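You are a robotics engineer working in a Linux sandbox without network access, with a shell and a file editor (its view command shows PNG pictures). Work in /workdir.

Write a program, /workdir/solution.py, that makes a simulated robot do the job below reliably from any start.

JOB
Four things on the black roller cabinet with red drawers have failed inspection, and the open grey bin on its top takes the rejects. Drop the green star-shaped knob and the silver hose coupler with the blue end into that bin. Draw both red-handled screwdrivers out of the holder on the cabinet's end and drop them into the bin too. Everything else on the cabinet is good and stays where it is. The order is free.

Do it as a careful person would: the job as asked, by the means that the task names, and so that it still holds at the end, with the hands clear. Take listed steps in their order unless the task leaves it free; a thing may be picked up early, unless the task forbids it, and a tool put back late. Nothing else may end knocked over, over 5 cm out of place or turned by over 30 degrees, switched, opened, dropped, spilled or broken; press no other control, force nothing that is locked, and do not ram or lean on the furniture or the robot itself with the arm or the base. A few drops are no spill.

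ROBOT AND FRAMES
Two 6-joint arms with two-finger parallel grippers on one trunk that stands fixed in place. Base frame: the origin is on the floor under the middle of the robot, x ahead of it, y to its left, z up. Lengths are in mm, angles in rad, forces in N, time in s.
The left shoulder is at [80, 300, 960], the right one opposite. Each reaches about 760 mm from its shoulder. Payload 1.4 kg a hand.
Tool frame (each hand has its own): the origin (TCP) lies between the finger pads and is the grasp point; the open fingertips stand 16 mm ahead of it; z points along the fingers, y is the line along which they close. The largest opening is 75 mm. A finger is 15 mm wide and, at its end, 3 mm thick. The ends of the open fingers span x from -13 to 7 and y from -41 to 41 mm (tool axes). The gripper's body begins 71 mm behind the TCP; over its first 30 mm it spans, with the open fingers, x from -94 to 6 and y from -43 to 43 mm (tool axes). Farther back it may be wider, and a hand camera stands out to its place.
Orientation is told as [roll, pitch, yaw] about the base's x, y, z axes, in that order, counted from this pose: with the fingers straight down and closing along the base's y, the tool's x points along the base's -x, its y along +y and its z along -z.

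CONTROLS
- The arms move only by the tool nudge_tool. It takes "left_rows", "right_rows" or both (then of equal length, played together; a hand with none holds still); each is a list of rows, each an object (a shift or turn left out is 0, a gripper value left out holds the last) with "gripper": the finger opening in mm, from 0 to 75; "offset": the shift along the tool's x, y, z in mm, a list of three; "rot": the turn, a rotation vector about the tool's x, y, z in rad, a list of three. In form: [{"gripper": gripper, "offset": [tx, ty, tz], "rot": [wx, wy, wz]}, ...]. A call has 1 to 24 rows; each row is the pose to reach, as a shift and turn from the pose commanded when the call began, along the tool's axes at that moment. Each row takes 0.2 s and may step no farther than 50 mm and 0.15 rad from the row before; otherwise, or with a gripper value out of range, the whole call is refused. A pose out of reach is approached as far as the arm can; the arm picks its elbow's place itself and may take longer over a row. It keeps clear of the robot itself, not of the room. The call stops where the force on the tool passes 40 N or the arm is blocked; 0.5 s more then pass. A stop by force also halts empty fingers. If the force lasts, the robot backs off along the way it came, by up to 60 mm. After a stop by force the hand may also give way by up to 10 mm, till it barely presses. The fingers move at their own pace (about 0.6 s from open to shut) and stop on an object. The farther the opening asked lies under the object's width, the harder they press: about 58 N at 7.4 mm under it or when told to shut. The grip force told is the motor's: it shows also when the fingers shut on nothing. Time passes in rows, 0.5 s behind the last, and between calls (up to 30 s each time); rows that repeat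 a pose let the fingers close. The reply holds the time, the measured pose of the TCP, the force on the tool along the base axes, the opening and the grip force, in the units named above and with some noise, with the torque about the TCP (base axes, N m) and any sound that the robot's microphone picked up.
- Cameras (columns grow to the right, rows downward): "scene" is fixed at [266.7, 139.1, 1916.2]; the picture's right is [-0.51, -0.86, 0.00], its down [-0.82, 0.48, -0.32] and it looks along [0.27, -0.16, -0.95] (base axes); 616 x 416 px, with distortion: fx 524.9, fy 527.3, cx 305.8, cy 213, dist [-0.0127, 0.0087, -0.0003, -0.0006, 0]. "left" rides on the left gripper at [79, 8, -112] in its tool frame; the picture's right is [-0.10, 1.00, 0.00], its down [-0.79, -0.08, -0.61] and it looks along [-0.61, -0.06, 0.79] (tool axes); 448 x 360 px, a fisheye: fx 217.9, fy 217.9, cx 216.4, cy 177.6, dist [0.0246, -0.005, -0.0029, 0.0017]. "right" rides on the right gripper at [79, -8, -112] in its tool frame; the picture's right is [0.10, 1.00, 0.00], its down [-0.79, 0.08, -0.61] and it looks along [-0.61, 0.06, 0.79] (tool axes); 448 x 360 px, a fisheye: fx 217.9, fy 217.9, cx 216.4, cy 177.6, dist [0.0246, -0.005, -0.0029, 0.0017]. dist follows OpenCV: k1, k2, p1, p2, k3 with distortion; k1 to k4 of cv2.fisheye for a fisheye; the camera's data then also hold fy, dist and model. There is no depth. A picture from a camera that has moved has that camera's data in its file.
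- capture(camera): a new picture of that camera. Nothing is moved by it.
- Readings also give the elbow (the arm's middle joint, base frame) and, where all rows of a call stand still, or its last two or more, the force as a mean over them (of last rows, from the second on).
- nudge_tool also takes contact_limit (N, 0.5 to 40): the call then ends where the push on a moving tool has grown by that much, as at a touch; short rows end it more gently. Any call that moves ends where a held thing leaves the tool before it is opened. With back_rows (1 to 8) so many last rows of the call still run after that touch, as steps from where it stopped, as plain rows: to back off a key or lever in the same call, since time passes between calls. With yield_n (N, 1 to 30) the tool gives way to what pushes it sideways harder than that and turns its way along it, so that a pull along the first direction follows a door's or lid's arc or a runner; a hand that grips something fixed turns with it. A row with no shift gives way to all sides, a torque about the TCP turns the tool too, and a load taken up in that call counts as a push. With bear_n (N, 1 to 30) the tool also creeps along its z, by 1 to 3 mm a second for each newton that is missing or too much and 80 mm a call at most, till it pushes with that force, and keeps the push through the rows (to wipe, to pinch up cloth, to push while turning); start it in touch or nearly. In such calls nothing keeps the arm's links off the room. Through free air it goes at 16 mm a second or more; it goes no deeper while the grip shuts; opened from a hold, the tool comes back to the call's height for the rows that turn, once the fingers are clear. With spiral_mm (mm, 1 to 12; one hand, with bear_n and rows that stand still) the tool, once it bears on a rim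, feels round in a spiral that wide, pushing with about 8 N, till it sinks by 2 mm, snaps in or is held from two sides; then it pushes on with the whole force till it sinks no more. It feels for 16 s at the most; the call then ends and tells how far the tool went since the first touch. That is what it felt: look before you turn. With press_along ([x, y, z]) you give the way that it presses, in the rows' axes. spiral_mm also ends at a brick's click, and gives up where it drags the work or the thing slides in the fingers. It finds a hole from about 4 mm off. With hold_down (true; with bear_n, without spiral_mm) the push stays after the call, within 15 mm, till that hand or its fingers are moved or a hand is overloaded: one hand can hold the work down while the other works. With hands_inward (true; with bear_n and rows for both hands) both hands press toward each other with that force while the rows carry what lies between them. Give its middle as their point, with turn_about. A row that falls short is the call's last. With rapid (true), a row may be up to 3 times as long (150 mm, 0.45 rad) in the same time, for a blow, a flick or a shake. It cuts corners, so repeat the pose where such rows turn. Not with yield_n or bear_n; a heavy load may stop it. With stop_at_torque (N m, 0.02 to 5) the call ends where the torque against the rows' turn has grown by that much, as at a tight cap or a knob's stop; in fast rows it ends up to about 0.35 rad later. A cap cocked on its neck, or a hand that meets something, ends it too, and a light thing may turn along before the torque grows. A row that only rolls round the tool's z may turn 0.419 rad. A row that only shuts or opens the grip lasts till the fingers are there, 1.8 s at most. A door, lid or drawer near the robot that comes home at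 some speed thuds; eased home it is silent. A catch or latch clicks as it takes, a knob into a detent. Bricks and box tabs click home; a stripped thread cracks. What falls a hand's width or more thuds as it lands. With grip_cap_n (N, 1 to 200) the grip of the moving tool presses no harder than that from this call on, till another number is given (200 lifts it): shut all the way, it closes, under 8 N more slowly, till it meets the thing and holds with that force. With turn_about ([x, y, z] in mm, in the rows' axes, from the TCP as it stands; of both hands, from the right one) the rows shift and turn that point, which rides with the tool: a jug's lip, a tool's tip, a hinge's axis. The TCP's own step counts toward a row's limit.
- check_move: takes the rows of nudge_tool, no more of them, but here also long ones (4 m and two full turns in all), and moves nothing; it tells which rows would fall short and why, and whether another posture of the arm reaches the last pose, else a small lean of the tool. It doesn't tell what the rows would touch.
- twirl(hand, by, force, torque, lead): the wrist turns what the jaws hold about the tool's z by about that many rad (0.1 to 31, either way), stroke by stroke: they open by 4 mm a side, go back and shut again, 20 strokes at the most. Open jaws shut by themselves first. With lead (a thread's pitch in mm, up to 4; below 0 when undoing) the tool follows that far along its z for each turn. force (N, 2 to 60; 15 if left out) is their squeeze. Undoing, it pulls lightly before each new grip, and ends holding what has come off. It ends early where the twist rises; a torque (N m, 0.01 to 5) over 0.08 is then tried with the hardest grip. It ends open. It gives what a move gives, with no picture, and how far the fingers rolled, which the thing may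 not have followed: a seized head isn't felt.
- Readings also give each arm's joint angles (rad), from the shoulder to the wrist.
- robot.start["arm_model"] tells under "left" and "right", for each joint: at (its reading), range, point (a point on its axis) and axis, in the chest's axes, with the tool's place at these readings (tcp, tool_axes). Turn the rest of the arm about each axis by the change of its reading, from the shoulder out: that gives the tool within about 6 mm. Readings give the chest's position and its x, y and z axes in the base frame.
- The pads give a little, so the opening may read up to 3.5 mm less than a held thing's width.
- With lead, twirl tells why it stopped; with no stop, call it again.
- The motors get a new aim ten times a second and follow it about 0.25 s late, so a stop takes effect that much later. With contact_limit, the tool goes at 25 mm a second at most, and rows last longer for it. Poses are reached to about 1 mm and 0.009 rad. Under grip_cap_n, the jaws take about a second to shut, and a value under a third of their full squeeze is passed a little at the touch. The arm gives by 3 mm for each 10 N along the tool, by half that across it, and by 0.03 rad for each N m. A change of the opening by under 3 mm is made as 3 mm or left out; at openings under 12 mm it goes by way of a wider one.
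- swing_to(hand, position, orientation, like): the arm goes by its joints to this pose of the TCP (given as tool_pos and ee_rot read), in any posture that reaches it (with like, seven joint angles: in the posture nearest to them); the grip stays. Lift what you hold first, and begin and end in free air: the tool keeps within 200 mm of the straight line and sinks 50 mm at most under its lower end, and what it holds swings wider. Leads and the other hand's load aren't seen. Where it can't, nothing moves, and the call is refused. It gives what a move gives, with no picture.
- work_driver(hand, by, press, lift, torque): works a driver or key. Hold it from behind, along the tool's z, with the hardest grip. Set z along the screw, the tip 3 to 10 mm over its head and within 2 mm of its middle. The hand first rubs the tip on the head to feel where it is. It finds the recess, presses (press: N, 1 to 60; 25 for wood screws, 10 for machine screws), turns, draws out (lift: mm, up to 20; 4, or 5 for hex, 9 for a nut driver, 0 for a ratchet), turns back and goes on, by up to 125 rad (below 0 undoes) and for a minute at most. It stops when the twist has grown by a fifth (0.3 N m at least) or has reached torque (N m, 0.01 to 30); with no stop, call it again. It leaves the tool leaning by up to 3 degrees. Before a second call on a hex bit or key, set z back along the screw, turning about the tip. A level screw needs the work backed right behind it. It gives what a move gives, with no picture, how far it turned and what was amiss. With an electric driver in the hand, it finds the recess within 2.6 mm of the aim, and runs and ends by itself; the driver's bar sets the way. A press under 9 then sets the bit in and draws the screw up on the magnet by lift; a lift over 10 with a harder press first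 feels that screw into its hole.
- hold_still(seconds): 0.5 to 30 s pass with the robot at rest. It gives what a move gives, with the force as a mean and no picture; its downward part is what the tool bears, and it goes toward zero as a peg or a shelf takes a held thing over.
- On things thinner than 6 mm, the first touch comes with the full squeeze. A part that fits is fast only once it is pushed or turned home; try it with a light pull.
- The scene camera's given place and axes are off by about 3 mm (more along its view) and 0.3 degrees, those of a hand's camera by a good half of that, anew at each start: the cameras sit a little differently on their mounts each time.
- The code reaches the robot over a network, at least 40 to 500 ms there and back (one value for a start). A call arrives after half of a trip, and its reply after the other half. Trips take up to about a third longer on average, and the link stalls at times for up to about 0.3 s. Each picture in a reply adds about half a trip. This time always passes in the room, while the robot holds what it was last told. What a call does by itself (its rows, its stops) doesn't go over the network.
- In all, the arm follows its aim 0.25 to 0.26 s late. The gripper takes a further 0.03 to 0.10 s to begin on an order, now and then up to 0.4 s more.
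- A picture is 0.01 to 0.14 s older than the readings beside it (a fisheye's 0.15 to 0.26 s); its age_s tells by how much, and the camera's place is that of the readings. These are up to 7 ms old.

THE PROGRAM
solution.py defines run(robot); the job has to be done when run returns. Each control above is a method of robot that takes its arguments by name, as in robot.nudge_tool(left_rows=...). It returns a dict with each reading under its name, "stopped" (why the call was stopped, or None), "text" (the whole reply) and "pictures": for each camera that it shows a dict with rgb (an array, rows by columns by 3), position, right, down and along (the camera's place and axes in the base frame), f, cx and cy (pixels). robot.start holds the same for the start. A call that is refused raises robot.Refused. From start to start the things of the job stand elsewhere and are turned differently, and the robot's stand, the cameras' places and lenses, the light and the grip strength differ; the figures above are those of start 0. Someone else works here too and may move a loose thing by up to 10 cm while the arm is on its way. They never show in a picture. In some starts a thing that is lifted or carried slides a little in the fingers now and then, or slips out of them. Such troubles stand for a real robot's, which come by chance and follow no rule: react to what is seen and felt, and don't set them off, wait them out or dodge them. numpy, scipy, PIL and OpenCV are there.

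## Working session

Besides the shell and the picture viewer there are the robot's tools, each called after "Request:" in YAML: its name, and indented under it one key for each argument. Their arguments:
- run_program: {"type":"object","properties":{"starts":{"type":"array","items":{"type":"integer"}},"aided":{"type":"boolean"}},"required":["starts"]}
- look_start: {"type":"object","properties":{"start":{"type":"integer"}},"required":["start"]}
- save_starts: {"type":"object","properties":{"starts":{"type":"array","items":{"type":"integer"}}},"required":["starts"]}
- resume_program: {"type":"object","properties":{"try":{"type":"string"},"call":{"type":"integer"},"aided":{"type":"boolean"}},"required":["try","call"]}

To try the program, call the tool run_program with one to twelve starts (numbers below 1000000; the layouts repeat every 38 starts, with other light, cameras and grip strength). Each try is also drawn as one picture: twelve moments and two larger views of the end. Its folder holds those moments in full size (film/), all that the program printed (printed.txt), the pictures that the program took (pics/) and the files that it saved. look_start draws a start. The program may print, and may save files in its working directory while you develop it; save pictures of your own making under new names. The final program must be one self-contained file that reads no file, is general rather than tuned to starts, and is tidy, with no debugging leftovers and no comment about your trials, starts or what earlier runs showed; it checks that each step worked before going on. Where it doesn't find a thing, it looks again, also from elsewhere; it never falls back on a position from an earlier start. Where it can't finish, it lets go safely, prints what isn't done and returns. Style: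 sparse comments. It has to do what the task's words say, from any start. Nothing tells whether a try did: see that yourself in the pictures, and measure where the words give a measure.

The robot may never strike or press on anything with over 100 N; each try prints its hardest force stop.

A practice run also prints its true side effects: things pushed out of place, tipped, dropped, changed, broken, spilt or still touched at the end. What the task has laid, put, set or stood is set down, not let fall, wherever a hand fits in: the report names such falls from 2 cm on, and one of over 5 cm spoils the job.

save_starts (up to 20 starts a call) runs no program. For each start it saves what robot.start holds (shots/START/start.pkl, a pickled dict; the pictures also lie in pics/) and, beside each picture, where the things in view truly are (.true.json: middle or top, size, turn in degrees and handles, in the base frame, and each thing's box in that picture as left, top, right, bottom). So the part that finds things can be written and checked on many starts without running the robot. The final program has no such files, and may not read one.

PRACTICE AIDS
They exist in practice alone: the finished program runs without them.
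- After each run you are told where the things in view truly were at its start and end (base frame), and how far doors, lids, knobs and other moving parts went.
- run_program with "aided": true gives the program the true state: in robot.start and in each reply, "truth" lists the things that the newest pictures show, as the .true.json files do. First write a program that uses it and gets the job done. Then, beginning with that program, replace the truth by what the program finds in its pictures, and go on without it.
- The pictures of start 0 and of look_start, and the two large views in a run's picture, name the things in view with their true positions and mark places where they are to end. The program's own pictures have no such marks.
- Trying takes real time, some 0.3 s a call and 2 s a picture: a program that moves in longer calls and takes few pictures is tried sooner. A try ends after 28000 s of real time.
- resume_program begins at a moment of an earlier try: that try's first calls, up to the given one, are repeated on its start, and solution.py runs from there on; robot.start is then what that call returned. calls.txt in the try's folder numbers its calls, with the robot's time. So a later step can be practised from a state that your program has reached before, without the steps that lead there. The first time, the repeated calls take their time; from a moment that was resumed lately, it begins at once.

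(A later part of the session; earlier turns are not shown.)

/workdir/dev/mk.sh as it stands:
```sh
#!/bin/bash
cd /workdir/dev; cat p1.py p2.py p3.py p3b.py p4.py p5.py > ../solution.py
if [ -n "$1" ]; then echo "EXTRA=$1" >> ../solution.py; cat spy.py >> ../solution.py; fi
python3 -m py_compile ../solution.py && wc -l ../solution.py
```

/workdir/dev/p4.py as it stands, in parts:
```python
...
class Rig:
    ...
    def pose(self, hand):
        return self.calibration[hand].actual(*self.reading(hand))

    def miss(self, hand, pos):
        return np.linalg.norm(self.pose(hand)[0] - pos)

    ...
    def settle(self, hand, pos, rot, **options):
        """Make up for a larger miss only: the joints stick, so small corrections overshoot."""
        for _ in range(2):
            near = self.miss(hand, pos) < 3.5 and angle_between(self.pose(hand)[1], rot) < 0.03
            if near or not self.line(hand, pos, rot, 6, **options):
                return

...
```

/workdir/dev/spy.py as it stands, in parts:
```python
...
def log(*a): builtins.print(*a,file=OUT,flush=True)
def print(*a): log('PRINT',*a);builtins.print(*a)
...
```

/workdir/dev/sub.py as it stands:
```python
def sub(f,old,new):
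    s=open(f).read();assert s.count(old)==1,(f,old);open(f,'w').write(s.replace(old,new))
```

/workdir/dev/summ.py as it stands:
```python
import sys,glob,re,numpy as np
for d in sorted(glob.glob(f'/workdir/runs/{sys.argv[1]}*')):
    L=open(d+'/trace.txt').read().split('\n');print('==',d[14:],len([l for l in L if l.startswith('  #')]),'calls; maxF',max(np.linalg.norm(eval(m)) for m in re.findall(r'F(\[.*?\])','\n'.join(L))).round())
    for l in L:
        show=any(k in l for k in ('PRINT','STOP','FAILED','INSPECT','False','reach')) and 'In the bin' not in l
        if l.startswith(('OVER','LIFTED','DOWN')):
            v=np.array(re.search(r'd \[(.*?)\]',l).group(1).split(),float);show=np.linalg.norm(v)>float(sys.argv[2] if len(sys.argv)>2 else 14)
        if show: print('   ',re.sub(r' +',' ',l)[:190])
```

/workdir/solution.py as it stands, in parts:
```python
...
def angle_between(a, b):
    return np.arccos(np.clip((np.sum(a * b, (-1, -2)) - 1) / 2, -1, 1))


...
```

Request:
run_program:
  starts: [18,10,13,37,5,12]
  aided: true

```text
start 18: the program ran to its end; ended at 316 s after 148 calls; force stops 0; side effects: none; picture: runs/015_start18/film.png
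truly, at the start (base frame, mm): quick coupler middle [448.0, -63.0, 932.0], turned -135.0 degrees; order bin middle [620.0, 52.0, 950.0], turned -143.0 degrees; star knob middle [415.0, 16.0, 910.0], turned 23.0 degrees; screwdriver middle [494.0, 210.0, 910.0], turned 153.0 degrees; screwdriver middle [519.0, 235.0, 910.0], turned 153.0 degrees; impact socket middle [445.0, -71.0, 813.0], turned 45.0 degrees; impact socket middle [410.0, -35.0, 813.0], turned 45.0 degrees; top cabinet drawer middle [639.0, -203.0, 810.0], slid to 0.0 (shut 0.0, open 360.0); bearing flange middle [672.0, -269.0, 930.0], turned 45.0 degrees; fifth cabinet drawer middle [639.0, -202.0, 730.0], slid to 0.0 (shut 0.0, open 360.0); fourth cabinet drawer middle [639.0, -202.0, 650.0], slid to 0.0 (shut 0.0, open 360.0); shop rag middle [722.0, -191.0, 912.0], its own corners [[806.0, -219.0, 901.0], [750.0, -136.0, 901.0], [639.0, -220.0, 936.0], [728.0, -143.0, 906.0]], 44% lying open; push rod middle [754.0, -331.0, 904.0], turned 60.0 degrees
truly, at the end (base frame, mm): quick coupler middle [688.0, -16.0, 927.0], turned -60.0 degrees; order bin middle [621.0, 52.0, 950.0], turned -143.0 degrees; star knob middle [643.0, 29.0, 914.0], turned -70.0 degrees; screwdriver middle [652.0, 73.0, 916.0], turned -61.0 degrees; screwdriver middle [601.0, 40.0, 916.0], turned -77.0 degrees
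truly, parts that move: top cabinet drawer slides from 0 (shut) to 360 (open) mm: 0 at the start, 0 to 0 on the way, 0 at the end; fifth cabinet drawer slides from 0 (shut) to 360 (open) mm: 0 at the start, 0 to 0 on the way, 0 at the end; fourth cabinet drawer slides from 0 (shut) to 360 (open) mm: 0 at the start, 0 to 0 on the way, 0 at the end; wrench socket turns from 0 (shut) to 360 (open) degrees: -0 at the start, -0 to -0 on the way, -0 at the end; wrench trigger slides from 0 (shut) to 6 (open) mm: -0 at the start, -0 to -0 on the way, -0 at the end; third cabinet drawer slides from 0 (shut) to 360 (open) mm: 0 at the start, 0 to 0 on the way, 0 at the end; wrench direction slider slides from 0 (shut) to 16 (open) mm: 0 at the start, 0 to 0 on the way, 0 at the end
The coupler slipped out while it was carried.
The knob slipped out while it was carried.
In the bin: 2 screwdriver.
In the bin: 1 coupler.
In the bin: 1 knob.

start 10: the program ran to its end; ended at 425 s after 188 calls; force stops 0; side effects: none; picture: runs/015_start10/film.png
truly, at the start (base frame, mm): quick coupler middle [381.0, -105.0, 932.0], turned 30.0 degrees; order bin middle [549.0, -4.0, 950.0], turned -37.0 degrees; star knob middle [372.0, 24.0, 910.0], turned -148.0 degrees; screwdriver middle [424.0, 210.0, 910.0], turned 153.0 degrees; screwdriver middle [448.0, 235.0, 910.0], turned 153.0 degrees; top cabinet drawer middle [568.0, -203.0, 810.0], slid to 0.0 (shut 0.0, open 360.0); bearing flange middle [601.0, -269.0, 930.0], turned 45.0 degrees; fifth cabinet drawer middle [568.0, -202.0, 730.0], slid to 0.0 (shut 0.0, open 360.0); shop rag middle [652.0, -191.0, 912.0], its own corners [[736.0, -219.0, 901.0], [679.0, -136.0, 901.0], [569.0, -220.0,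 936.0], [657.0, -143.0, 906.0]], 44% lying open; fourth cabinet drawer middle [568.0, -202.0, 650.0], slid to 0.0 (shut 0.0, open 360.0); push rod middle [684.0, -331.0, 904.0], turned 60.0 degrees; third cabinet drawer middle [561.0, -210.0, 546.0], slid to 0.0 (shut 0.0, open 360.0); wrench battery pack middle [712.0, -469.0, 969.0], turned 145.0 degrees
truly, at the end (base frame, mm): quick coupler middle [490.0, -29.0, 936.0], turned -177.0 degrees; order bin middle [550.0, -3.0, 950.0], turned -37.0 degrees; star knob middle [612.0, 54.0, 914.0], turned 49.0 degrees; screwdriver middle [533.0, 1.0, 916.0], turned 81.0 degrees; screwdriver middle [561.0, 10.0, 916.0], turned 87.0 degrees; bearing flange middle [601.0, -269.0, 930.0], turned 45.0 degrees; wrench battery pack middle [712.0, -469.0, 969.0], turned 145.0 degrees
truly, parts that move: top cabinet drawer slides from 0 (shut) to 360 (open) mm: 0 at the start, 0 to 0 on the way, 0 at the end; fifth cabinet drawer slides from 0 (shut) to 360 (open) mm: 0 at the start, 0 to 0 on the way, 0 at the end; fourth cabinet drawer slides from 0 (shut) to 360 (open) mm: 0 at the start, 0 to 0 on the way, 0 at the end; third cabinet drawer slides from 0 (shut) to 360 (open) mm: 0 at the start, 0 to 0 on the way, 0 at the end; wrench socket turns from 0 (shut) to 360 (open) degrees: -0 at the start, -0 to -0 on the way, -0 at the end; wrench trigger slides from 0 (shut) to 6 (open) mm: -0 at the start, -0 to -0 on the way, -0 at the end; wrench direction slider slides from 0 (shut) to 16 (open) mm: 0 at the start, 0 to 0 on the way, 0 at the end
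The coupler slipped out while it was lifted.
The knob slipped out while it was lifted.
In the bin: 2 screwdriver.
Let go in the bin and not found outside it, but its colour does not show there: 1 coupler.
In the bin: 1 knob.

start 13: the program ran to its end; ended at 376 s after 154 calls; force stops 0; side effects: none; picture: runs/015_start13/film.png
truly, at the start (base frame, mm): quick coupler middle [361.0, -152.0, 932.0], turned 75.0 degrees; order bin middle [595.0, -13.0, 950.0], turned -140.0 degrees; star knob middle [359.0, -29.0, 910.0], turned -7.0 degrees; screwdriver middle [424.0, 139.0, 910.0], turned 153.0 degrees; screwdriver middle [448.0, 164.0, 910.0], turned 153.0 degrees; impact socket middle [410.0, -177.0, 813.0], turned 45.0 degrees; impact socket middle [375.0, -141.0, 813.0], turned 45.0 degrees; impact socket middle [339.0, -106.0, 813.0], turned 45.0 degrees; top cabinet drawer middle [568.0, -274.0, 810.0], slid to 0.0 (shut 0.0, open 360.0); bearing flange middle [601.0, -339.0, 930.0], turned 45.0 degrees; fifth cabinet drawer middle [568.0, -273.0, 730.0], slid to 0.0 (shut 0.0, open 360.0); fourth cabinet drawer middle [568.0, -273.0, 650.0], slid to 0.0 (shut 0.0, open 360.0); shop rag middle [652.0, -262.0, 912.0], its own corners [[736.0, -290.0, 901.0], [679.0, -206.0, 901.0], [569.0, -291.0, 936.0], [657.0, -214.0, 906.0]], 44% lying open; push rod middle [684.0, -402.0, 904.0], turned 60.0 degrees; third cabinet drawer middle [561.0, -281.0, 546.0], slid to 0.0 (shut 0.0, open 360.0)
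truly, at the end (base frame, mm): quick coupler middle [587.0, 4.0, 936.0], turned 168.0 degrees; order bin middle [596.0, -12.0, 950.0], turned -140.0 degrees; star knob middle [635.0, -89.0, 930.0], turned 94.0 degrees; screwdriver middle [627.0, 13.0, 916.0], turned 116.0 degrees; screwdriver middle [571.0, -28.0, 916.0], turned -70.0 degrees; bearing flange middle [601.0, -339.0, 930.0], turned 45.0 degrees
truly, parts that move: top cabinet drawer slides from 0 (shut) to 360 (open) mm: 0 at the start, 0 to 0 on the way, 0 at the end; fifth cabinet drawer slides from 0 (shut) to 360 (open) mm: 0 at the start, 0 to 0 on the way, 0 at the end; fourth cabinet drawer slides from 0 (shut) to 360 (open) mm: 0 at the start, 0 to 0 on the way, 0 at the end; third cabinet drawer slides from 0 (shut) to 360 (open) mm: 0 at the start, 0 to 0 on the way, 0 at the end; wrench socket turns from 0 (shut) to 360 (open) degrees: -0 at the start, -0 to -0 on the way, -0 at the end; wrench trigger slides from 0 (shut) to 6 (open) mm: -0 at the start, -0 to -0 on the way, -0 at the end; wrench direction slider slides from 0 (shut) to 16 (open) mm: 0 at the start, 0 to 0 on the way, 0 at the end
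The screwdriver could not be gripped.
The coupler slipped out while it was carried.
The knob slipped out while it was carried.
In the bin: 2 screwdriver.
In the bin: 1 coupler.
In the bin: 1 knob.

start 37: the program ran to its end; ended at 457 s after 192 calls; force stops 0; side effects: none; picture: runs/015_start37/film.png
truly, at the start (base frame, mm): quick coupler middle [387.0, -38.0, 932.0], turned -27.0 degrees; order bin middle [565.0, 28.0, 950.0], turned 146.0 degrees; star knob middle [383.0, 65.0, 910.0], turned 158.0 degrees; screwdriver middle [459.0, 245.0, 910.0], turned 153.0 degrees; screwdriver middle [484.0, 270.0, 910.0], turned 153.0 degrees; impact socket middle [445.0, -71.0, 813.0], turned 45.0 degrees; impact socket middle [410.0, -35.0, 813.0], turned 45.0 degrees; impact socket middle [375.0, 0.0, 813.0], turned 45.0 degrees; top cabinet drawer middle [603.0, -168.0, 810.0], slid to 0.0 (shut 0.0, open 360.0); bearing flange middle [636.0, -233.0, 930.0], turned 45.0 degrees; fifth cabinet drawer middle [604.0, -167.0, 730.0], slid to 0.0 (shut 0.0, open 360.0); fourth cabinet drawer middle [604.0, -167.0, 650.0], slid to 0.0 (shut 0.0, open 360.0); shop rag middle [687.0, -156.0, 912.0], its own corners [[771.0, -184.0, 901.0], [715.0, -100.0, 901.0], [604.0, -185.0, 936.0], [693.0, -108.0, 906.0]], 44% lying open; push rod middle [719.0, -296.0, 904.0], turned 60.0 degrees
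truly, at the end (base frame, mm): quick coupler middle [496.0, -4.0, 921.0], turned -35.0 degrees; order bin middle [577.0, 16.0, 950.0], turned 144.0 degrees; star knob middle [513.0, -40.0, 928.0], turned 176.0 degrees; screwdriver middle [606.0, -4.0, 916.0], turned 43.0 degrees; screwdriver middle [586.0, 34.0, 940.0], turned 91.0 degrees
truly, parts that move: top cabinet drawer slides from 0 (shut) to 360 (open) mm: 0 at the start, 0 to 0 on the way, 0 at the end; fifth cabinet drawer slides from 0 (shut) to 360 (open) mm: 0 at the start, 0 to 0 on the way, 0 at the end; fourth cabinet drawer slides from 0 (shut) to 360 (open) mm: 0 at the start, 0 to 0 on the way, 0 at the end; wrench socket turns from 0 (shut) to 360 (open) degrees: -0 at the start, -0 to -0 on the way, -0 at the end; wrench trigger slides from 0 (shut) to 6 (open) mm: -0 at the start, -0 to -0 on the way, -0 at the end; wrench direction slider slides from 0 (shut) to 16 (open) mm: 0 at the start, 0 to 0 on the way, 0 at the end; third cabinet drawer slides from 0 (shut) to 360 (open) mm: 0 at the start, 0 to 0 on the way, 0 at the end
The coupler is not where it was.
The knob slipped out while it was carried.
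The coupler slipped out while it was carried.
In the bin: 2 screwdriver.
In the bin: 1 coupler.
In the bin: 1 knob.

start 5: the program ran to its end; ended at 363 s after 148 calls; force stops 0; side effects: none; picture: runs/015_start5/film.png
truly, at the start (base frame, mm): quick coupler middle [455.0, -130.0, 932.0], turned 74.0 degrees; order bin middle [615.0, -24.0, 950.0], turned -83.0 degrees; star knob middle [380.0, -9.0, 910.0], turned 50.0 degrees; screwdriver middle [494.0, 210.0, 910.0], turned 153.0 degrees; screwdriver middle [519.0, 235.0, 910.0], turned 153.0 degrees; impact socket middle [445.0, -71.0, 813.0], turned 45.0 degrees; impact socket middle [410.0, -35.0, 813.0], turned 45.0 degrees; top cabinet drawer middle [639.0, -203.0, 810.0], slid to 0.0 (shut 0.0, open 360.0); bearing flange middle [672.0, -269.0, 930.0], turned 45.0 degrees; fifth cabinet drawer middle [639.0, -202.0, 730.0], slid to 0.0 (shut 0.0, open 360.0); fourth cabinet drawer middle [639.0, -202.0, 650.0], slid to 0.0 (shut 0.0, open 360.0); shop rag middle [722.0, -191.0, 912.0], its own corners [[806.0, -219.0, 901.0], [750.0, -136.0, 901.0], [639.0, -220.0, 936.0], [728.0, -143.0, 906.0]], 44% lying open
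truly, at the end (base frame, mm): quick coupler middle [569.0, 23.0, 921.0], turned 99.0 degrees; order bin middle [616.0, -24.0, 950.0], turned -83.0 degrees; star knob middle [567.0, -16.0, 931.0], turned -160.0 degrees; screwdriver middle [622.0, -71.0, 916.0], turned 14.0 degrees; screwdriver middle [620.0, -18.0, 916.0], turned 30.0 degrees
truly, parts that move: top cabinet drawer slides from 0 (shut) to 360 (open) mm: 0 at the start, 0 to 0 on the way, 0 at the end; fifth cabinet drawer slides from 0 (shut) to 360 (open) mm: 0 at the start, 0 to 0 on the way, 0 at the end; fourth cabinet drawer slides from 0 (shut) to 360 (open) mm: 0 at the start, 0 to 0 on the way, 0 at the end; wrench socket turns from 0 (shut) to 360 (open) degrees: -0 at the start, -0 to -0 on the way, -0 at the end; wrench trigger slides from 0 (shut) to 6 (open) mm: -0 at the start, -0 to -0 on the way, -0 at the end; wrench direction slider slides from 0 (shut) to 16 (open) mm: 0 at the start, 0 to 0 on the way, 0 at the end; third cabinet drawer slides from 0 (shut) to 360 (open) mm: 0 at the start, 0 to 0 on the way, 0 at the end
The coupler slipped out while it was lifted.
The knob slipped out while it was carried.
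In the bin: 2 screwdriver.
In the bin: 1 coupler.
In the bin: 1 knob.

start 12: the program ran to its end; ended at 337 s after 144 calls; force stops 0; side effects: none; picture: runs/015_start12/film.png
truly, at the start (base frame, mm): quick coupler middle [431.0, -28.0, 932.0], turned 78.0 degrees; order bin middle [629.0, 21.0, 950.0], turned -28.0 degrees; star knob middle [534.0, 146.0, 910.0], turned 62.0 degrees; screwdriver middle [530.0, 245.0, 910.0], turned 153.0 degrees; screwdriver middle [554.0, 270.0, 910.0], turned 153.0 degrees; impact socket middle [481.0, -35.0, 813.0], turned 45.0 degrees; impact socket middle [445.0, 0.0, 813.0], turned 45.0 degrees; top cabinet drawer middle [674.0, -168.0, 810.0], slid to 0.0 (shut 0.0, open 360.0); bearing flange middle [707.0, -233.0, 930.0], turned 45.0 degrees; fifth cabinet drawer middle [674.0, -167.0, 730.0], slid to 0.0 (shut 0.0, open 360.0); fourth cabinet drawer middle [674.0, -167.0, 650.0], slid to 0.0 (shut 0.0, open 360.0); shop rag middle [758.0, -156.0, 912.0], its own corners [[842.0, -184.0, 901.0], [785.0, -100.0, 901.0], [675.0, -185.0, 936.0], [763.0, -108.0, 906.0]], 44% lying open; push rod middle [790.0, -296.0, 904.0], turned 60.0 degrees; wrench battery pack middle [818.0, -433.0, 969.0], turned 145.0 degrees
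truly, at the end (base frame, mm): quick coupler middle [622.0, 52.0, 921.0], turned 153.0 degrees; order bin middle [627.0, 20.0, 950.0], turned -28.0 degrees; star knob middle [648.0, 44.0, 934.0], turned -129.0 degrees; screwdriver middle [576.0, 35.0, 934.0], turned -114.0 degrees; screwdriver middle [661.0, 0.0, 916.0], turned -128.0 degrees
truly, parts that move: top cabinet drawer slides from 0 (shut) to 360 (open) mm: 0 at the start, 0 to 0 on the way, 0 at the end; fifth cabinet drawer slides from 0 (shut) to 360 (open) mm: 0 at the start, 0 to 0 on the way, 0 at the end; fourth cabinet drawer slides from 0 (shut) to 360 (open) mm: 0 at the start, 0 to 0 on the way, 0 at the end; wrench socket turns from 0 (shut) to 360 (open) degrees: -0 at the start, -0 to -0 on the way, -0 at the end; wrench trigger slides from 0 (shut) to 6 (open) mm: -0 at the start, -0 to -0 on the way, -0 at the end; wrench direction slider slides from 0 (shut) to 16 (open) mm: 0 at the start, 0 to 0 on the way, 0 at the end
The coupler slipped out while it was carried.
The knob is not where it was.
The knob slipped out while it was carried.
In the bin: 2 screwdriver.
In the bin: 1 coupler.
In the bin: 1 knob.
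```

```bash
cd /workdir/dev && python3 summ.py 015 | grep -v "INSPECT\|INJECT\|slipped\|TRAVEL FAILED"; echo; grep -n -B14 -A6 "screwdriver could not" ../runs/015_start13/trace.txt | sed 's/  */ /g' | cut -c1-220; echo; grep -n "shot scene" ../runs/015_start37/trace.txt | sed 's/  */ /g' | cut -c1-150 | tail -14
```

```text
== 015_start10 188 calls; maxF 11.0
    PRINT Let go in the bin and not found outside it, but its colour does not show there: 1 coupler.
== 015_start12 144 calls; maxF 14.0
    PRINT The knob is not where it was.
== 015_start13 154 calls; maxF 16.0
    CLOSE_IN False [422.3 133.5 983.5] [-0.2 -1.3 -9.4] -7
    PRINT The screwdriver could not be gripped.
== 015_start18 148 calls; maxF 13.0
     #40 83.3 l n4 [603.1, 113.4, 984.5] F[-2.0, 0.0, 0.1] op55.4 g0.0 left hand out of reach, approached as far as the arm can: row 1 (row 1: the arm can't take that pose from this posture; sho
     #56 119.6 l n4 [599.8, 115.5, 989.7] F[-4.1, 1.3, 0.3] op55.4 g0.1 left hand out of reach, approached as far as the arm can: row 1 (row 1: the arm can't take that pose from this posture; sh
     #57 122.0 l n11 [610.6, 115.5, 1090.4] F[-5.7, 2.9, -0.8] op55.4 g0.0 left hand out of reach, approached as far as the arm can: row 9 (row 9: the arm can't take that pose from this posture;
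== 015_start37 192 calls; maxF 13.0
    PRINT The coupler is not where it was.
    RELEASE False kn[ 548.1 1.5 1001.9]ax[-0.5 -0.9 -0. ]
== 015_start5 148 calls; maxF 16.0
     #41 111.4 l n4 [569.9, -43.2, 992.7] F[-3.5, 2.9, -1.0] op55.2 g0.2 left hand out of reach, approached as far as the arm can: row 1 (row 1: the arm can't take that pose from this posture; s
     #42 114.2 l n11 [573.7, -43.3, 1112.7] F[-2.1, 1.9, -0.5] op55.2 g0.1 left hand out of reach, approached as far as the arm can: row 10 (row 10: the arm can't take that pose from this postur
     #59 155.4 l n4 [569.8, -46.0, 980.0] F[1.7, -1.9, 1.3] op55.4 g0.0 left hand out of reach, approached as far as the arm can: row 1 (row 1: the arm can't take that pose from this posture; sh
     #60 158.4 l n12 [573.5, -53.1, 1113.7] F[-3.1, 2.7, -0.5] op55.4 g0.0 left hand out of reach, approached as far as the arm can: row 11 (row 11: the arm is stretched; short by 4.0 mm and 0.0

33- #26 77.8 r n17 [293.7, -440.1, 1125.6] F[1.9, -0.9, 4.8] op16.1 g0.0 
34- #27 shot scene co[ 361 -152 932]t0 bi[595 -13 950]t0 kn[359 -29 910]t0 sc[424 139 910]t90 sc[448 164 910]t90
35-SURVEY True dict_values([0, 0, 0]) sc[426.4 137.2 985. ] sc[451.2 161.9 985. ] co[ 363.1 -155.1 932. ] kn[361.2 -31.2 910. ] bi[598.7 -15.1 0. ]
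36-CHOOSE ('sc[426.4 137.2 985. ]', 'right', array([422.5, 133.3, 983.5]), array([ 0.6, 0.6, -0.5]), -7)
37-PLAN {'screwdriver': None, 'coupler': ('carry', 0.4078707824668293), 'knob': ('carry', 0.2309354314376283)}
38- #28 84.5 r n19 [388.6, 87.6, 1019.0] F[0.5, 0.6, 1.4] op55.0 g0.0 
39- #29 shot right
40-LOOK pa0(0.83) co0(0.00) kn0(0.00) bi3(0.85) n 11 [-0.4 0. -0.2 -2.4 -1. 3.3] [-9. -2.6 -0.2]
41- #30 86.4 r n2 [388.8, 89.4, 1007.2] F[0.5, -0.2, 2.2] op55.0 g0.1 
42- #31 89.2 r n7 [408.1, 112.7, 979.5] F[-4.5, -4.1, -1.1] op55.0 g0.2 
43- #32 91.6 r n8 [428.4, 131.4, 977.9] F[-2.9, -3.5, 0.3] op55.0 g0.0 
44- #33 92.6 r n1 [428.7, 131.0, 977.7] F[0.2, 1.8, 1.0] op55.0 g0.1 
45- #34 94.9 r n1 [426.7, 127.9, 965.6] F[-0.6, 0.8, 2.3] op55.0 g0.0 
46-CLOSE_IN False [422.3 133.5 983.5] [-0.2 -1.3 -9.4] -7
47:PRINT The screwdriver could not be gripped.
48- #35 98.6 r n9 [391.4, 90.7, 998.0] F[4.2, 4.2, 0.0] op55.0 g0.0 
49- #36 103.6 r n20 [296.5, -440.7, 1111.7] F[-0.2, 2.2, -2.1] op55.0 g0.0 
50- #37 shot scene co[ 361 -152 932]t0 bi[595 -13 950]t0 kn[359 -29 910]t0 sc[424 139 910]t90 sc[448 164 910]t90
51-SURVEY True dict_values([0, 0, 0]) sc[426.5 137.2 985. ] sc[451.3 161.9 985. ] co[ 362.8 -155.2 932. ] kn[361.2 -31.3 910. ] bi[598.6 -15.3 0. ]
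52-CHOOSE ('sc[426.5 137.2 985. ]', 'right', array([422.6, 133.3, 983.5]), array([ 0.6, 0.6, -0.5]), -7)
53- #38 110.8 r n20 [389.9, 85.4, 1005.9] F[0.4, -0.7, 1.3] op55.0 g0.2 

8: #7 shot scene co[387 -38 932]t0 bi[565 28 950]t0 kn[383 65 910]t0 sc[459 245 910]t90 sc[484 270 910]t90
32: #25 shot scene co[387 -38 932]t0 bi[565 28 950]t0 kn[383 65 910]t0 sc[459 245 910]t90 sc[484 270 910]t90
48: #36 shot scene co[387 -38 932]t0 bi[565 28 950]t0 kn[383 65 910]t0 sc[ 552 52 1063]t122 sc[484 270 910]t90
57: #43 shot scene co[387 -38 932]t0 bi[565 27 950]t0 kn[383 65 910]t0 sc[596 9 916]t90 sc[484 270 910]t90
72: #54 shot scene co[387 -38 932]t0 bi[565 27 950]t0 kn[383 65 910]t0 sc[596 9 916]t90 sc[ 558 53 1082]t108
80: #60 shot scene co[387 -38 932]t0 bi[565 27 950]t0 kn[383 65 910]t0 sc[596 9 916]t90 sc[575 45 940]t171
88: #64 shot scene co[406 -85 932]t0 bi[565 27 950]t0 kn[383 65 910]t0 sc[596 9 916]t90 sc[575 45 940]t171
121: #86 shot scene co[406 -85 932]t0 bi[565 27 950]t0 kn[454 68 924]t90 sc[596 9 916]t90 sc[575 45 940]t171
165: #115 shot scene co[ 467 -140 917]t88 bi[565 28 950]t0 kn[454 68 924]t90 sc[596 9 916]t90 sc[576 45 940]t171
203: #141 shot scene co[ 523 -12 1031]t89 bi[565 28 950]t0 kn[454 68 924]t90 sc[596 9 916]t90 sc[576 45 940]t171
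211: #147 shot scene co[486 5 921]t88 bi[566 28 950]t0 kn[454 68 924]t90 sc[596 8 916]t90 sc[574 45 940]t171
264: #184 shot scene co[499 -5 921]t88 bi[577 16 950]t0 kn[ 523 18 1057]t89 sc[606 -4 916]t90 sc[586 34 940]t171
267: #186 shot scene co[499 -5 921]t88 bi[577 16 950]t0 kn[ 521 -6 1061]t103 sc[606 -4 916]t90 sc[586 34 940]t171
275: #192 shot scene co[496 -4 921]t88 bi[577 16 950]t0 kn[513 -40 928]t45 sc[606 -4 916]t90 sc[586 34 940]t171
```

```bash
cd /workdir/dev && sed -n 211,275p ../runs/015_start37/trace.txt | sed 's/  */ /g' | grep -v "^LOOK" | cut -c1-170 | awk 'NR<3 || NR>28'; grep -h "out of reach" ../runs/015_start{5,18}/trace.txt | sed 's/.*out of reach//' | cut -c1-200
```

```text
 #147 shot scene co[486 5 921]t88 bi[566 28 950]t0 kn[454 68 924]t90 sc[596 8 916]t90 sc[574 45 940]t171
 #148 364.7 l n17 [476.4, 201.5, 1103.9] F[-7.6, 0.8, -5.7] op16.0 g0.1 
CHOOSE ('kn[454.4 68.7 925. ]ax[-1. -0.2 0. ]', 'left', array([453.4, 73.4, 932.7]), array([ 0.1, -0.4, -0.9]), -32)
 #173 419.3 l n21 [446.0, 88.8, 994.0] F[-9.3, 5.2, -5.0] op50.2 g0.1 
 #174 shot left
 #175 420.9 l n1 [449.0, 83.4, 996.4] F[-6.7, 2.6, -4.0] op50.2 g0.0 
 #176 423.6 l n7 [449.8, 80.1, 956.3] F[4.5, 0.0, 4.9] op49.8 g0.0 
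 #177 426.0 l n8 [451.0, 74.2, 944.1] F[-0.4, 0.2, 6.1] op49.8 g0.1 
 #178 427.9 l n5 [450.0, 72.3, 934.3] F[-8.0, 5.7, 5.6] op49.8 g0.0 
 #179 429.0 l n1 [451.3, 73.0, 934.1] F[-2.8, 0.5, 5.8] op49.8 g0.0 
CLOSE_IN True [451.9 73. 932.7] [ 2.2 -2.2 2.7] -32
 #180 430.9 l n4 [450.8, 72.9, 925.2] F[1.8, -1.4, 5.7] op19.0 g54.1 
 #181 433.5 l n8 [441.2, 86.9, 991.4] F[6.7, -4.0, 3.1] op19.0 g54.2 
 #182 434.7 l n2 [446.6, 85.2, 1001.2] F[-4.2, 1.3, -3.0] op19.0 g53.7 
 #183 438.0 l n12 [519.9, 21.0, 1056.5] F[-1.1, 1.4, -0.3] op19.0 g54.7 
 #184 shot scene co[499 -5 921]t88 bi[577 16 950]t0 kn[ 523 18 1057]t89 sc[606 -4 916]t90 sc[586 34 940]t171
RELEASE False kn[ 548.1 1.5 1001.9]ax[-0.5 -0.9 -0. ]
 #185 441.6 l n9 [519.1, 1.7, 1062.4] F[-11.7, 3.0, -4.9] op19.0 g54.1 
 #186 shot scene co[499 -5 921]t88 bi[577 16 950]t0 kn[ 521 -6 1061]t103 sc[606 -4 916]t90 sc[586 34 940]t171
 #187 444.9 l n7 [530.9, -19.5, 1029.5] F[1.0, 1.1, 1.8] op19.0 g54.2 
 #188 447.3 l n8 [530.1, -34.2, 1004.0] F[1.2, -0.1, 2.5] op19.0 g54.0 
CLOSE_IN True [ 532.3 -35.6 1005. ] [-0.5 -1. 0.6] -5
 #189 449.1 l n4 [529.9, -34.5, 1002.2] F[-2.9, 1.8, 0.3] op38.0 g0.0 
 #190 451.8 l n9 [524.2, -0.7, 1052.5] F[-1.4, -1.3, -2.3] op38.0 g0.0 
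RELEASE True kn[ 534.6 -43.5 1001.3]ax[-0.9 -0.4 0.2]
 #191 456.5 l n19 [297.0, 440.8, 1123.6] F[1.9, 0.5, 2.1] op38.0 g0.0 
 #192 shot scene co[496 -4 921]t88 bi[577 16 950]t0 kn[513 -40 928]t45 sc[606 -4 916]t90 sc[586 34 940]t171
, approached as far as the arm can: row 1 (row 1: the arm can't take that pose from this posture; short by 0.0 mm and 0.052 rad)
, approached as far as the arm can: row 10 (row 10: the arm can't take that pose from this posture; short by 7.0 mm and 0.0 rad)
, approached as far as the arm can: row 1 (row 1: the arm can't take that pose from this posture; short by 0.0 mm and 0.052 rad)
, approached as far as the arm can: row 11 (row 11: the arm is stretched; short by 4.0 mm and 0.0 rad)
, approached as far as the arm can: row 1 (row 1: the arm can't take that pose from this posture; short by 0.0 mm and 0.052 rad) heard: thud
, approached as far as the arm can: row 1 (row 1: the arm can't take that pose from this posture; short by 0.0 mm and 0.052 rad)
, approached as far as the arm can: row 9 (row 9: the arm can't take that pose from this posture; short by 8.0 mm and 0.0 rad)
```

```bash
cd /workdir/dev && python3 - <<'E'
import pickle,numpy as np
np.set_printoptions(precision=3,suppress=True,linewidth=200)
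for s in (18,5):
  L=pickle.load(open(f'/workdir/runs/015_start{s}/log.pkl','rb'))
  for n,cam,pic,st in L:
    if cam=='scene' and n<110: print(s,n,st['left_tool_pos'],st['left_ee_rot'],st.get('left_joint angles'))
E
sed -n 49,56p ../runs/015_start18/trace.txt | cut -c1-150
```

```text
18 5 [293.9, 443.5, 1128.4] [0.0, -0.832, 0.557] [-0.548, -0.443, 0.0, 1.74, 1.012, 1.576, 0.005]
18 6 [293.9, 443.5, 1128.4] [0.0, -0.832, 0.557] [-0.548, -0.443, 0.0, 1.74, 1.012, 1.576, 0.005]
18 7 [293.9, 443.5, 1128.4] [0.0, -0.832, 0.557] [-0.548, -0.443, 0.0, 1.74, 1.012, 1.576, 0.005]
18 26 [292.4, 444.6, 1124.9] [0.04, -0.808, 0.499] [-0.55, -0.429, 0.0, 1.733, 1.031, 1.574, -0.035]
18 37 [601.7, 114.4, 1093.9] [-0.81, -0.073, 1.159] [0.232, 0.583, 0.0, 0.895, 0.852, 1.491, 1.393]
18 43 [299.0, 443.4, 1138.1] [0.012, -0.822, 0.515] [-0.541, -0.4, 0.0, 1.667, 1.054, 1.564, -0.019]
18 53 [601.8, 115.6, 1091.8] [-0.675, 0.126, 1.325] [0.218, 0.731, 0.0, 0.6, 1.133, 1.456, 1.627]
18 59 [296.2, 444.1, 1124.9] [0.061, -0.808, 0.48] [-0.527, -0.421, 0.0, 1.73, 1.025, 1.599, -0.031]
18 71 [296.2, 444.1, 1124.9] [0.061, -0.808, 0.482] [-0.525, -0.421, 0.0, 1.73, 1.025, 1.599, -0.031]
18 93 [295.3, 440.7, 1122.1] [0.059, -0.803, 0.477] [-0.517, -0.429, 0.0, 1.744, 1.023, 1.6, -0.028]
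5 5 [294.4, 444.0, 1127.1] [0.002, -0.833, 0.55] [-0.548, -0.443, 0.0, 1.745, 1.007, 1.574, 0.0]
5 6 [294.4, 444.0, 1127.1] [0.002, -0.833, 0.55] [-0.548, -0.443, 0.0, 1.745, 1.007, 1.574, 0.0]
5 7 [294.4, 444.0, 1127.1] [0.002, -0.833, 0.55] [-0.548, -0.443, 0.0, 1.745, 1.007, 1.574, 0.0]
5 28 [295.7, 432.6, 1121.4] [0.007, -0.791, 0.524] [-0.499, -0.431, 0.0, 1.737, 1.045, 1.595, 0.017]
5 38 [563.9, -43.4, 1090.3] [0.853, -0.114, -2.122] [0.675, 0.745, 0.0, 0.667, 0.871, 1.59, -1.403]
5 45 [299.3, 434.5, 1122.8] [0.03, -0.796, 0.494] [-0.492, -0.419, 0.0, 1.728, 1.037, 1.602, 0.0]
5 56 [569.1, -46.4, 1083.3] [0.844, -0.239, -2.279] [0.604, 0.77, 0.0, 0.632, 0.894, 1.333, -1.463]
5 63 [303.8, 436.5, 1122.1] [0.019, -0.797, 0.499] [-0.499, -0.407, 0.0, 1.726, 1.025, 1.592, 0.0]
5 74 [303.7, 436.8, 1122.1] [0.019, -0.797, 0.501] [-0.501, -0.407, 0.0, 1.726, 1.025, 1.59, 0.0]
5 93 [302.8, 436.9, 1121.2] [0.021, -0.789, 0.503] [-0.501, -0.401, 0.0, 1.723, 1.031, 1.593, 0.0]
  #37 shot scene co[448 -63 932]t0 bi[620  52 950]t0 kn[415  16 910]t0 sc[ 613   46 1064]t124 sc[519 235 910]t90
  #38 79.9 l n9 [608.1, 112.3, 1016.1] F[4.5, -1.5, 0.3] op29.4 g60.5 
  #39 81.9 l n7 [606.1, 112.8, 989.5] F[7.0, -2.1, -0.2] op29.4 g59.6 
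CLOSE_IN True [606.2 109.  998.7] [-0.4 -0.2 -2. ] -33
  #40 83.3 l n4 [603.1, 113.4, 984.5] F[-2.0, 0.0, 0.1] op55.4 g0.0  left hand out of reach, approached as far as the arm can: row 1 (row 1: the arm c
  #41 86.2 l n12 [610.2, 112.3, 1126.0] F[-4.3, 0.3, -2.5] op55.4 g0.0 
RELEASE True sc[610.5 111.6 996.2]ax[-0.1  0.9  0.4]
  #42 90.5 l n17 [299.0, 443.4, 1138.1] F[1.7, 0.0, 1.8] op55.4 g0.1 
```

```bash
cd /workdir/dev && python3 - <<'E'
from sub import sub
sub('p4.py','''        for _ in range(2):
            near = self.miss(hand, pos) < 3.5 and angle_between(self.pose(hand)[1], rot) < 0.03
''','''        for tolerance in (3.5, 6, 7):
            near = self.miss(hand, pos) < tolerance and angle_between(self.pose(hand)[1], rot) < tolerance / 115
''')
E
./mk.sh; cd ..; awk 'length>125{print FILENAME":"FNR": "length}' solution.py; python3 -m pyflakes solution.py 2>&1 | head; python3 - <<'E'
import re,ast
s=open('/workdir/solution.py').read();t=ast.parse(s)
names=set()
for n in ast.walk(t):
    if isinstance(n,(ast.FunctionDef,ast.ClassDef)): names.add(n.name)
for n in t.body:
    if isinstance(n,ast.Assign):
        for x in ast.walk(n.targets[0]):
            if isinstance(x,ast.Name): names.add(x.id)
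print([n for n in names if len(re.findall(r'\b'+n+r'\b',s))<2])
E
awk 'length>120' solution.py | cut -c1-170
```

```text
1358 ../solution.py
solution.py:136: 131
solution.py:432: 134
solution.py:581: 135
solution.py:661: 129
solution.py:721: 128
solution.py:822: 135
solution.py:849: 127
solution.py:878: 130
solution.py:938: 132
solution.py:1231: 134
solution.py:1232: 126
python3.13: No module named pyflakes
['run']
    fingers = [[(x, side * y, z) for z, low, thick in FINGER for x in (low, 7) for y in (opening / 2 - 2, opening / 2 + thick + 2)]
            rows = np.array([(0, 0, z, r) for z, r in ((24, 12), (8, 15.5), (-10, 15.5), (-30, 13.5), (-50, 12), (-66, 12))]
    x, y, rise, tilt, heading, roll = grid((-34, 0, 34), (-50, -10, 30, 70), (0, 12, 25, 40, 60, 80), np.radians([0, 15, 30, 45, 60]),
    a, r = (k + np.array([0, -0.5, 0, 0.5])) * 2 * np.pi / KNOB_POINTS, np.array([0, KNOB_VALLEY, KNOB_TIP, KNOB_VALLEY])
    driver = [cone(*a, *b) for a, b in zip(HANDLE, HANDLE[1:])] + [cone(HANDLE[-1, 0], CAP_RADIUS, DRIVER_CAP, CAP_RADIUS)]
    label = [np.stack(grid((x, x + 40), (-BIN_Y - 1, -BIN_Y), (z, z + 21)), -1) for x in (-60, -20, 20) for z in TRAY_Z + np.r_[0, 21]]
        return cv2.remap(image, uv.reshape(-1, uv.shape[-2], 2), None, cv2.INTER_LINEAR).reshape(uv.shape[:-1] + image.shape[2:])
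            cv2.resize(image[self.low[1]:high[1], self.low[0]:high[0]].astype(np.float32), None, fx=self.zoom, fy=self.zoom)
        return float((self.colour * mask).sum() / ((self.colour * near).sum() + (self.plain * mask).sum() + 8 * self.zoom ** 2))
    return fit_bin(view, [last] + [last.nudged([x, y, 0, 0, 0, yaw]) for x, y, yaw in zip(*grid(shifts, shifts, (-0.4, 0, 0.4)))], 140)
    seeds = [Thing(kind, world.cabinet.at([-POCKET_OUT, world.holder_y + side * POCKET_STEP / 2, SEATED_Z]), world.cabinet.rot)
    return fit(views, seeds, lambda _: twists(LEVEL, [UP], angle=0.2), beside, keep=4, margin=80 if kind == "screwdriver" else 40)
    seeds = [resting] + [on_ray(first, ray, thing.kind, rot, height) for height in np.arange(TRAY_Z + 20, BIN_TOP + 30, 16)
    seen, _ = fit([view], [replace(mark, pos=mark.pos + offset) for offset in offsets], lambda _: twists(across), keep=1, margin=50)
        rows = [{"offset": ((pos - pos0) @ rot0).tolist(), "rot": Rotation.from_matrix(rot0.T @ rot).as_rotvec().tolist()}
            places = self.world.cabinet.at([(x, y, RIM_Z) for x, y in ((110, 110), (110, -110), (300, -110), (300, 110))])
                    again = sum(np.linalg.norm(old.pos - grasp.pos) < 15 and angle_between(old.rot, grasp.rot) < 0.4 for old in tried)
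                    options.append((score + 100 * (thing.kind == "screwdriver") - 15 * len(tried) - 10 * again, thing, grasp))
                if self.travel(hand, solve(hand, drop.pos + drop.entry, drop.rot), held=held) and self.release(held, drop):
                print(f"Let go in the bin and not found outside it, but its colour does not show there: {count} {kind}.")
```

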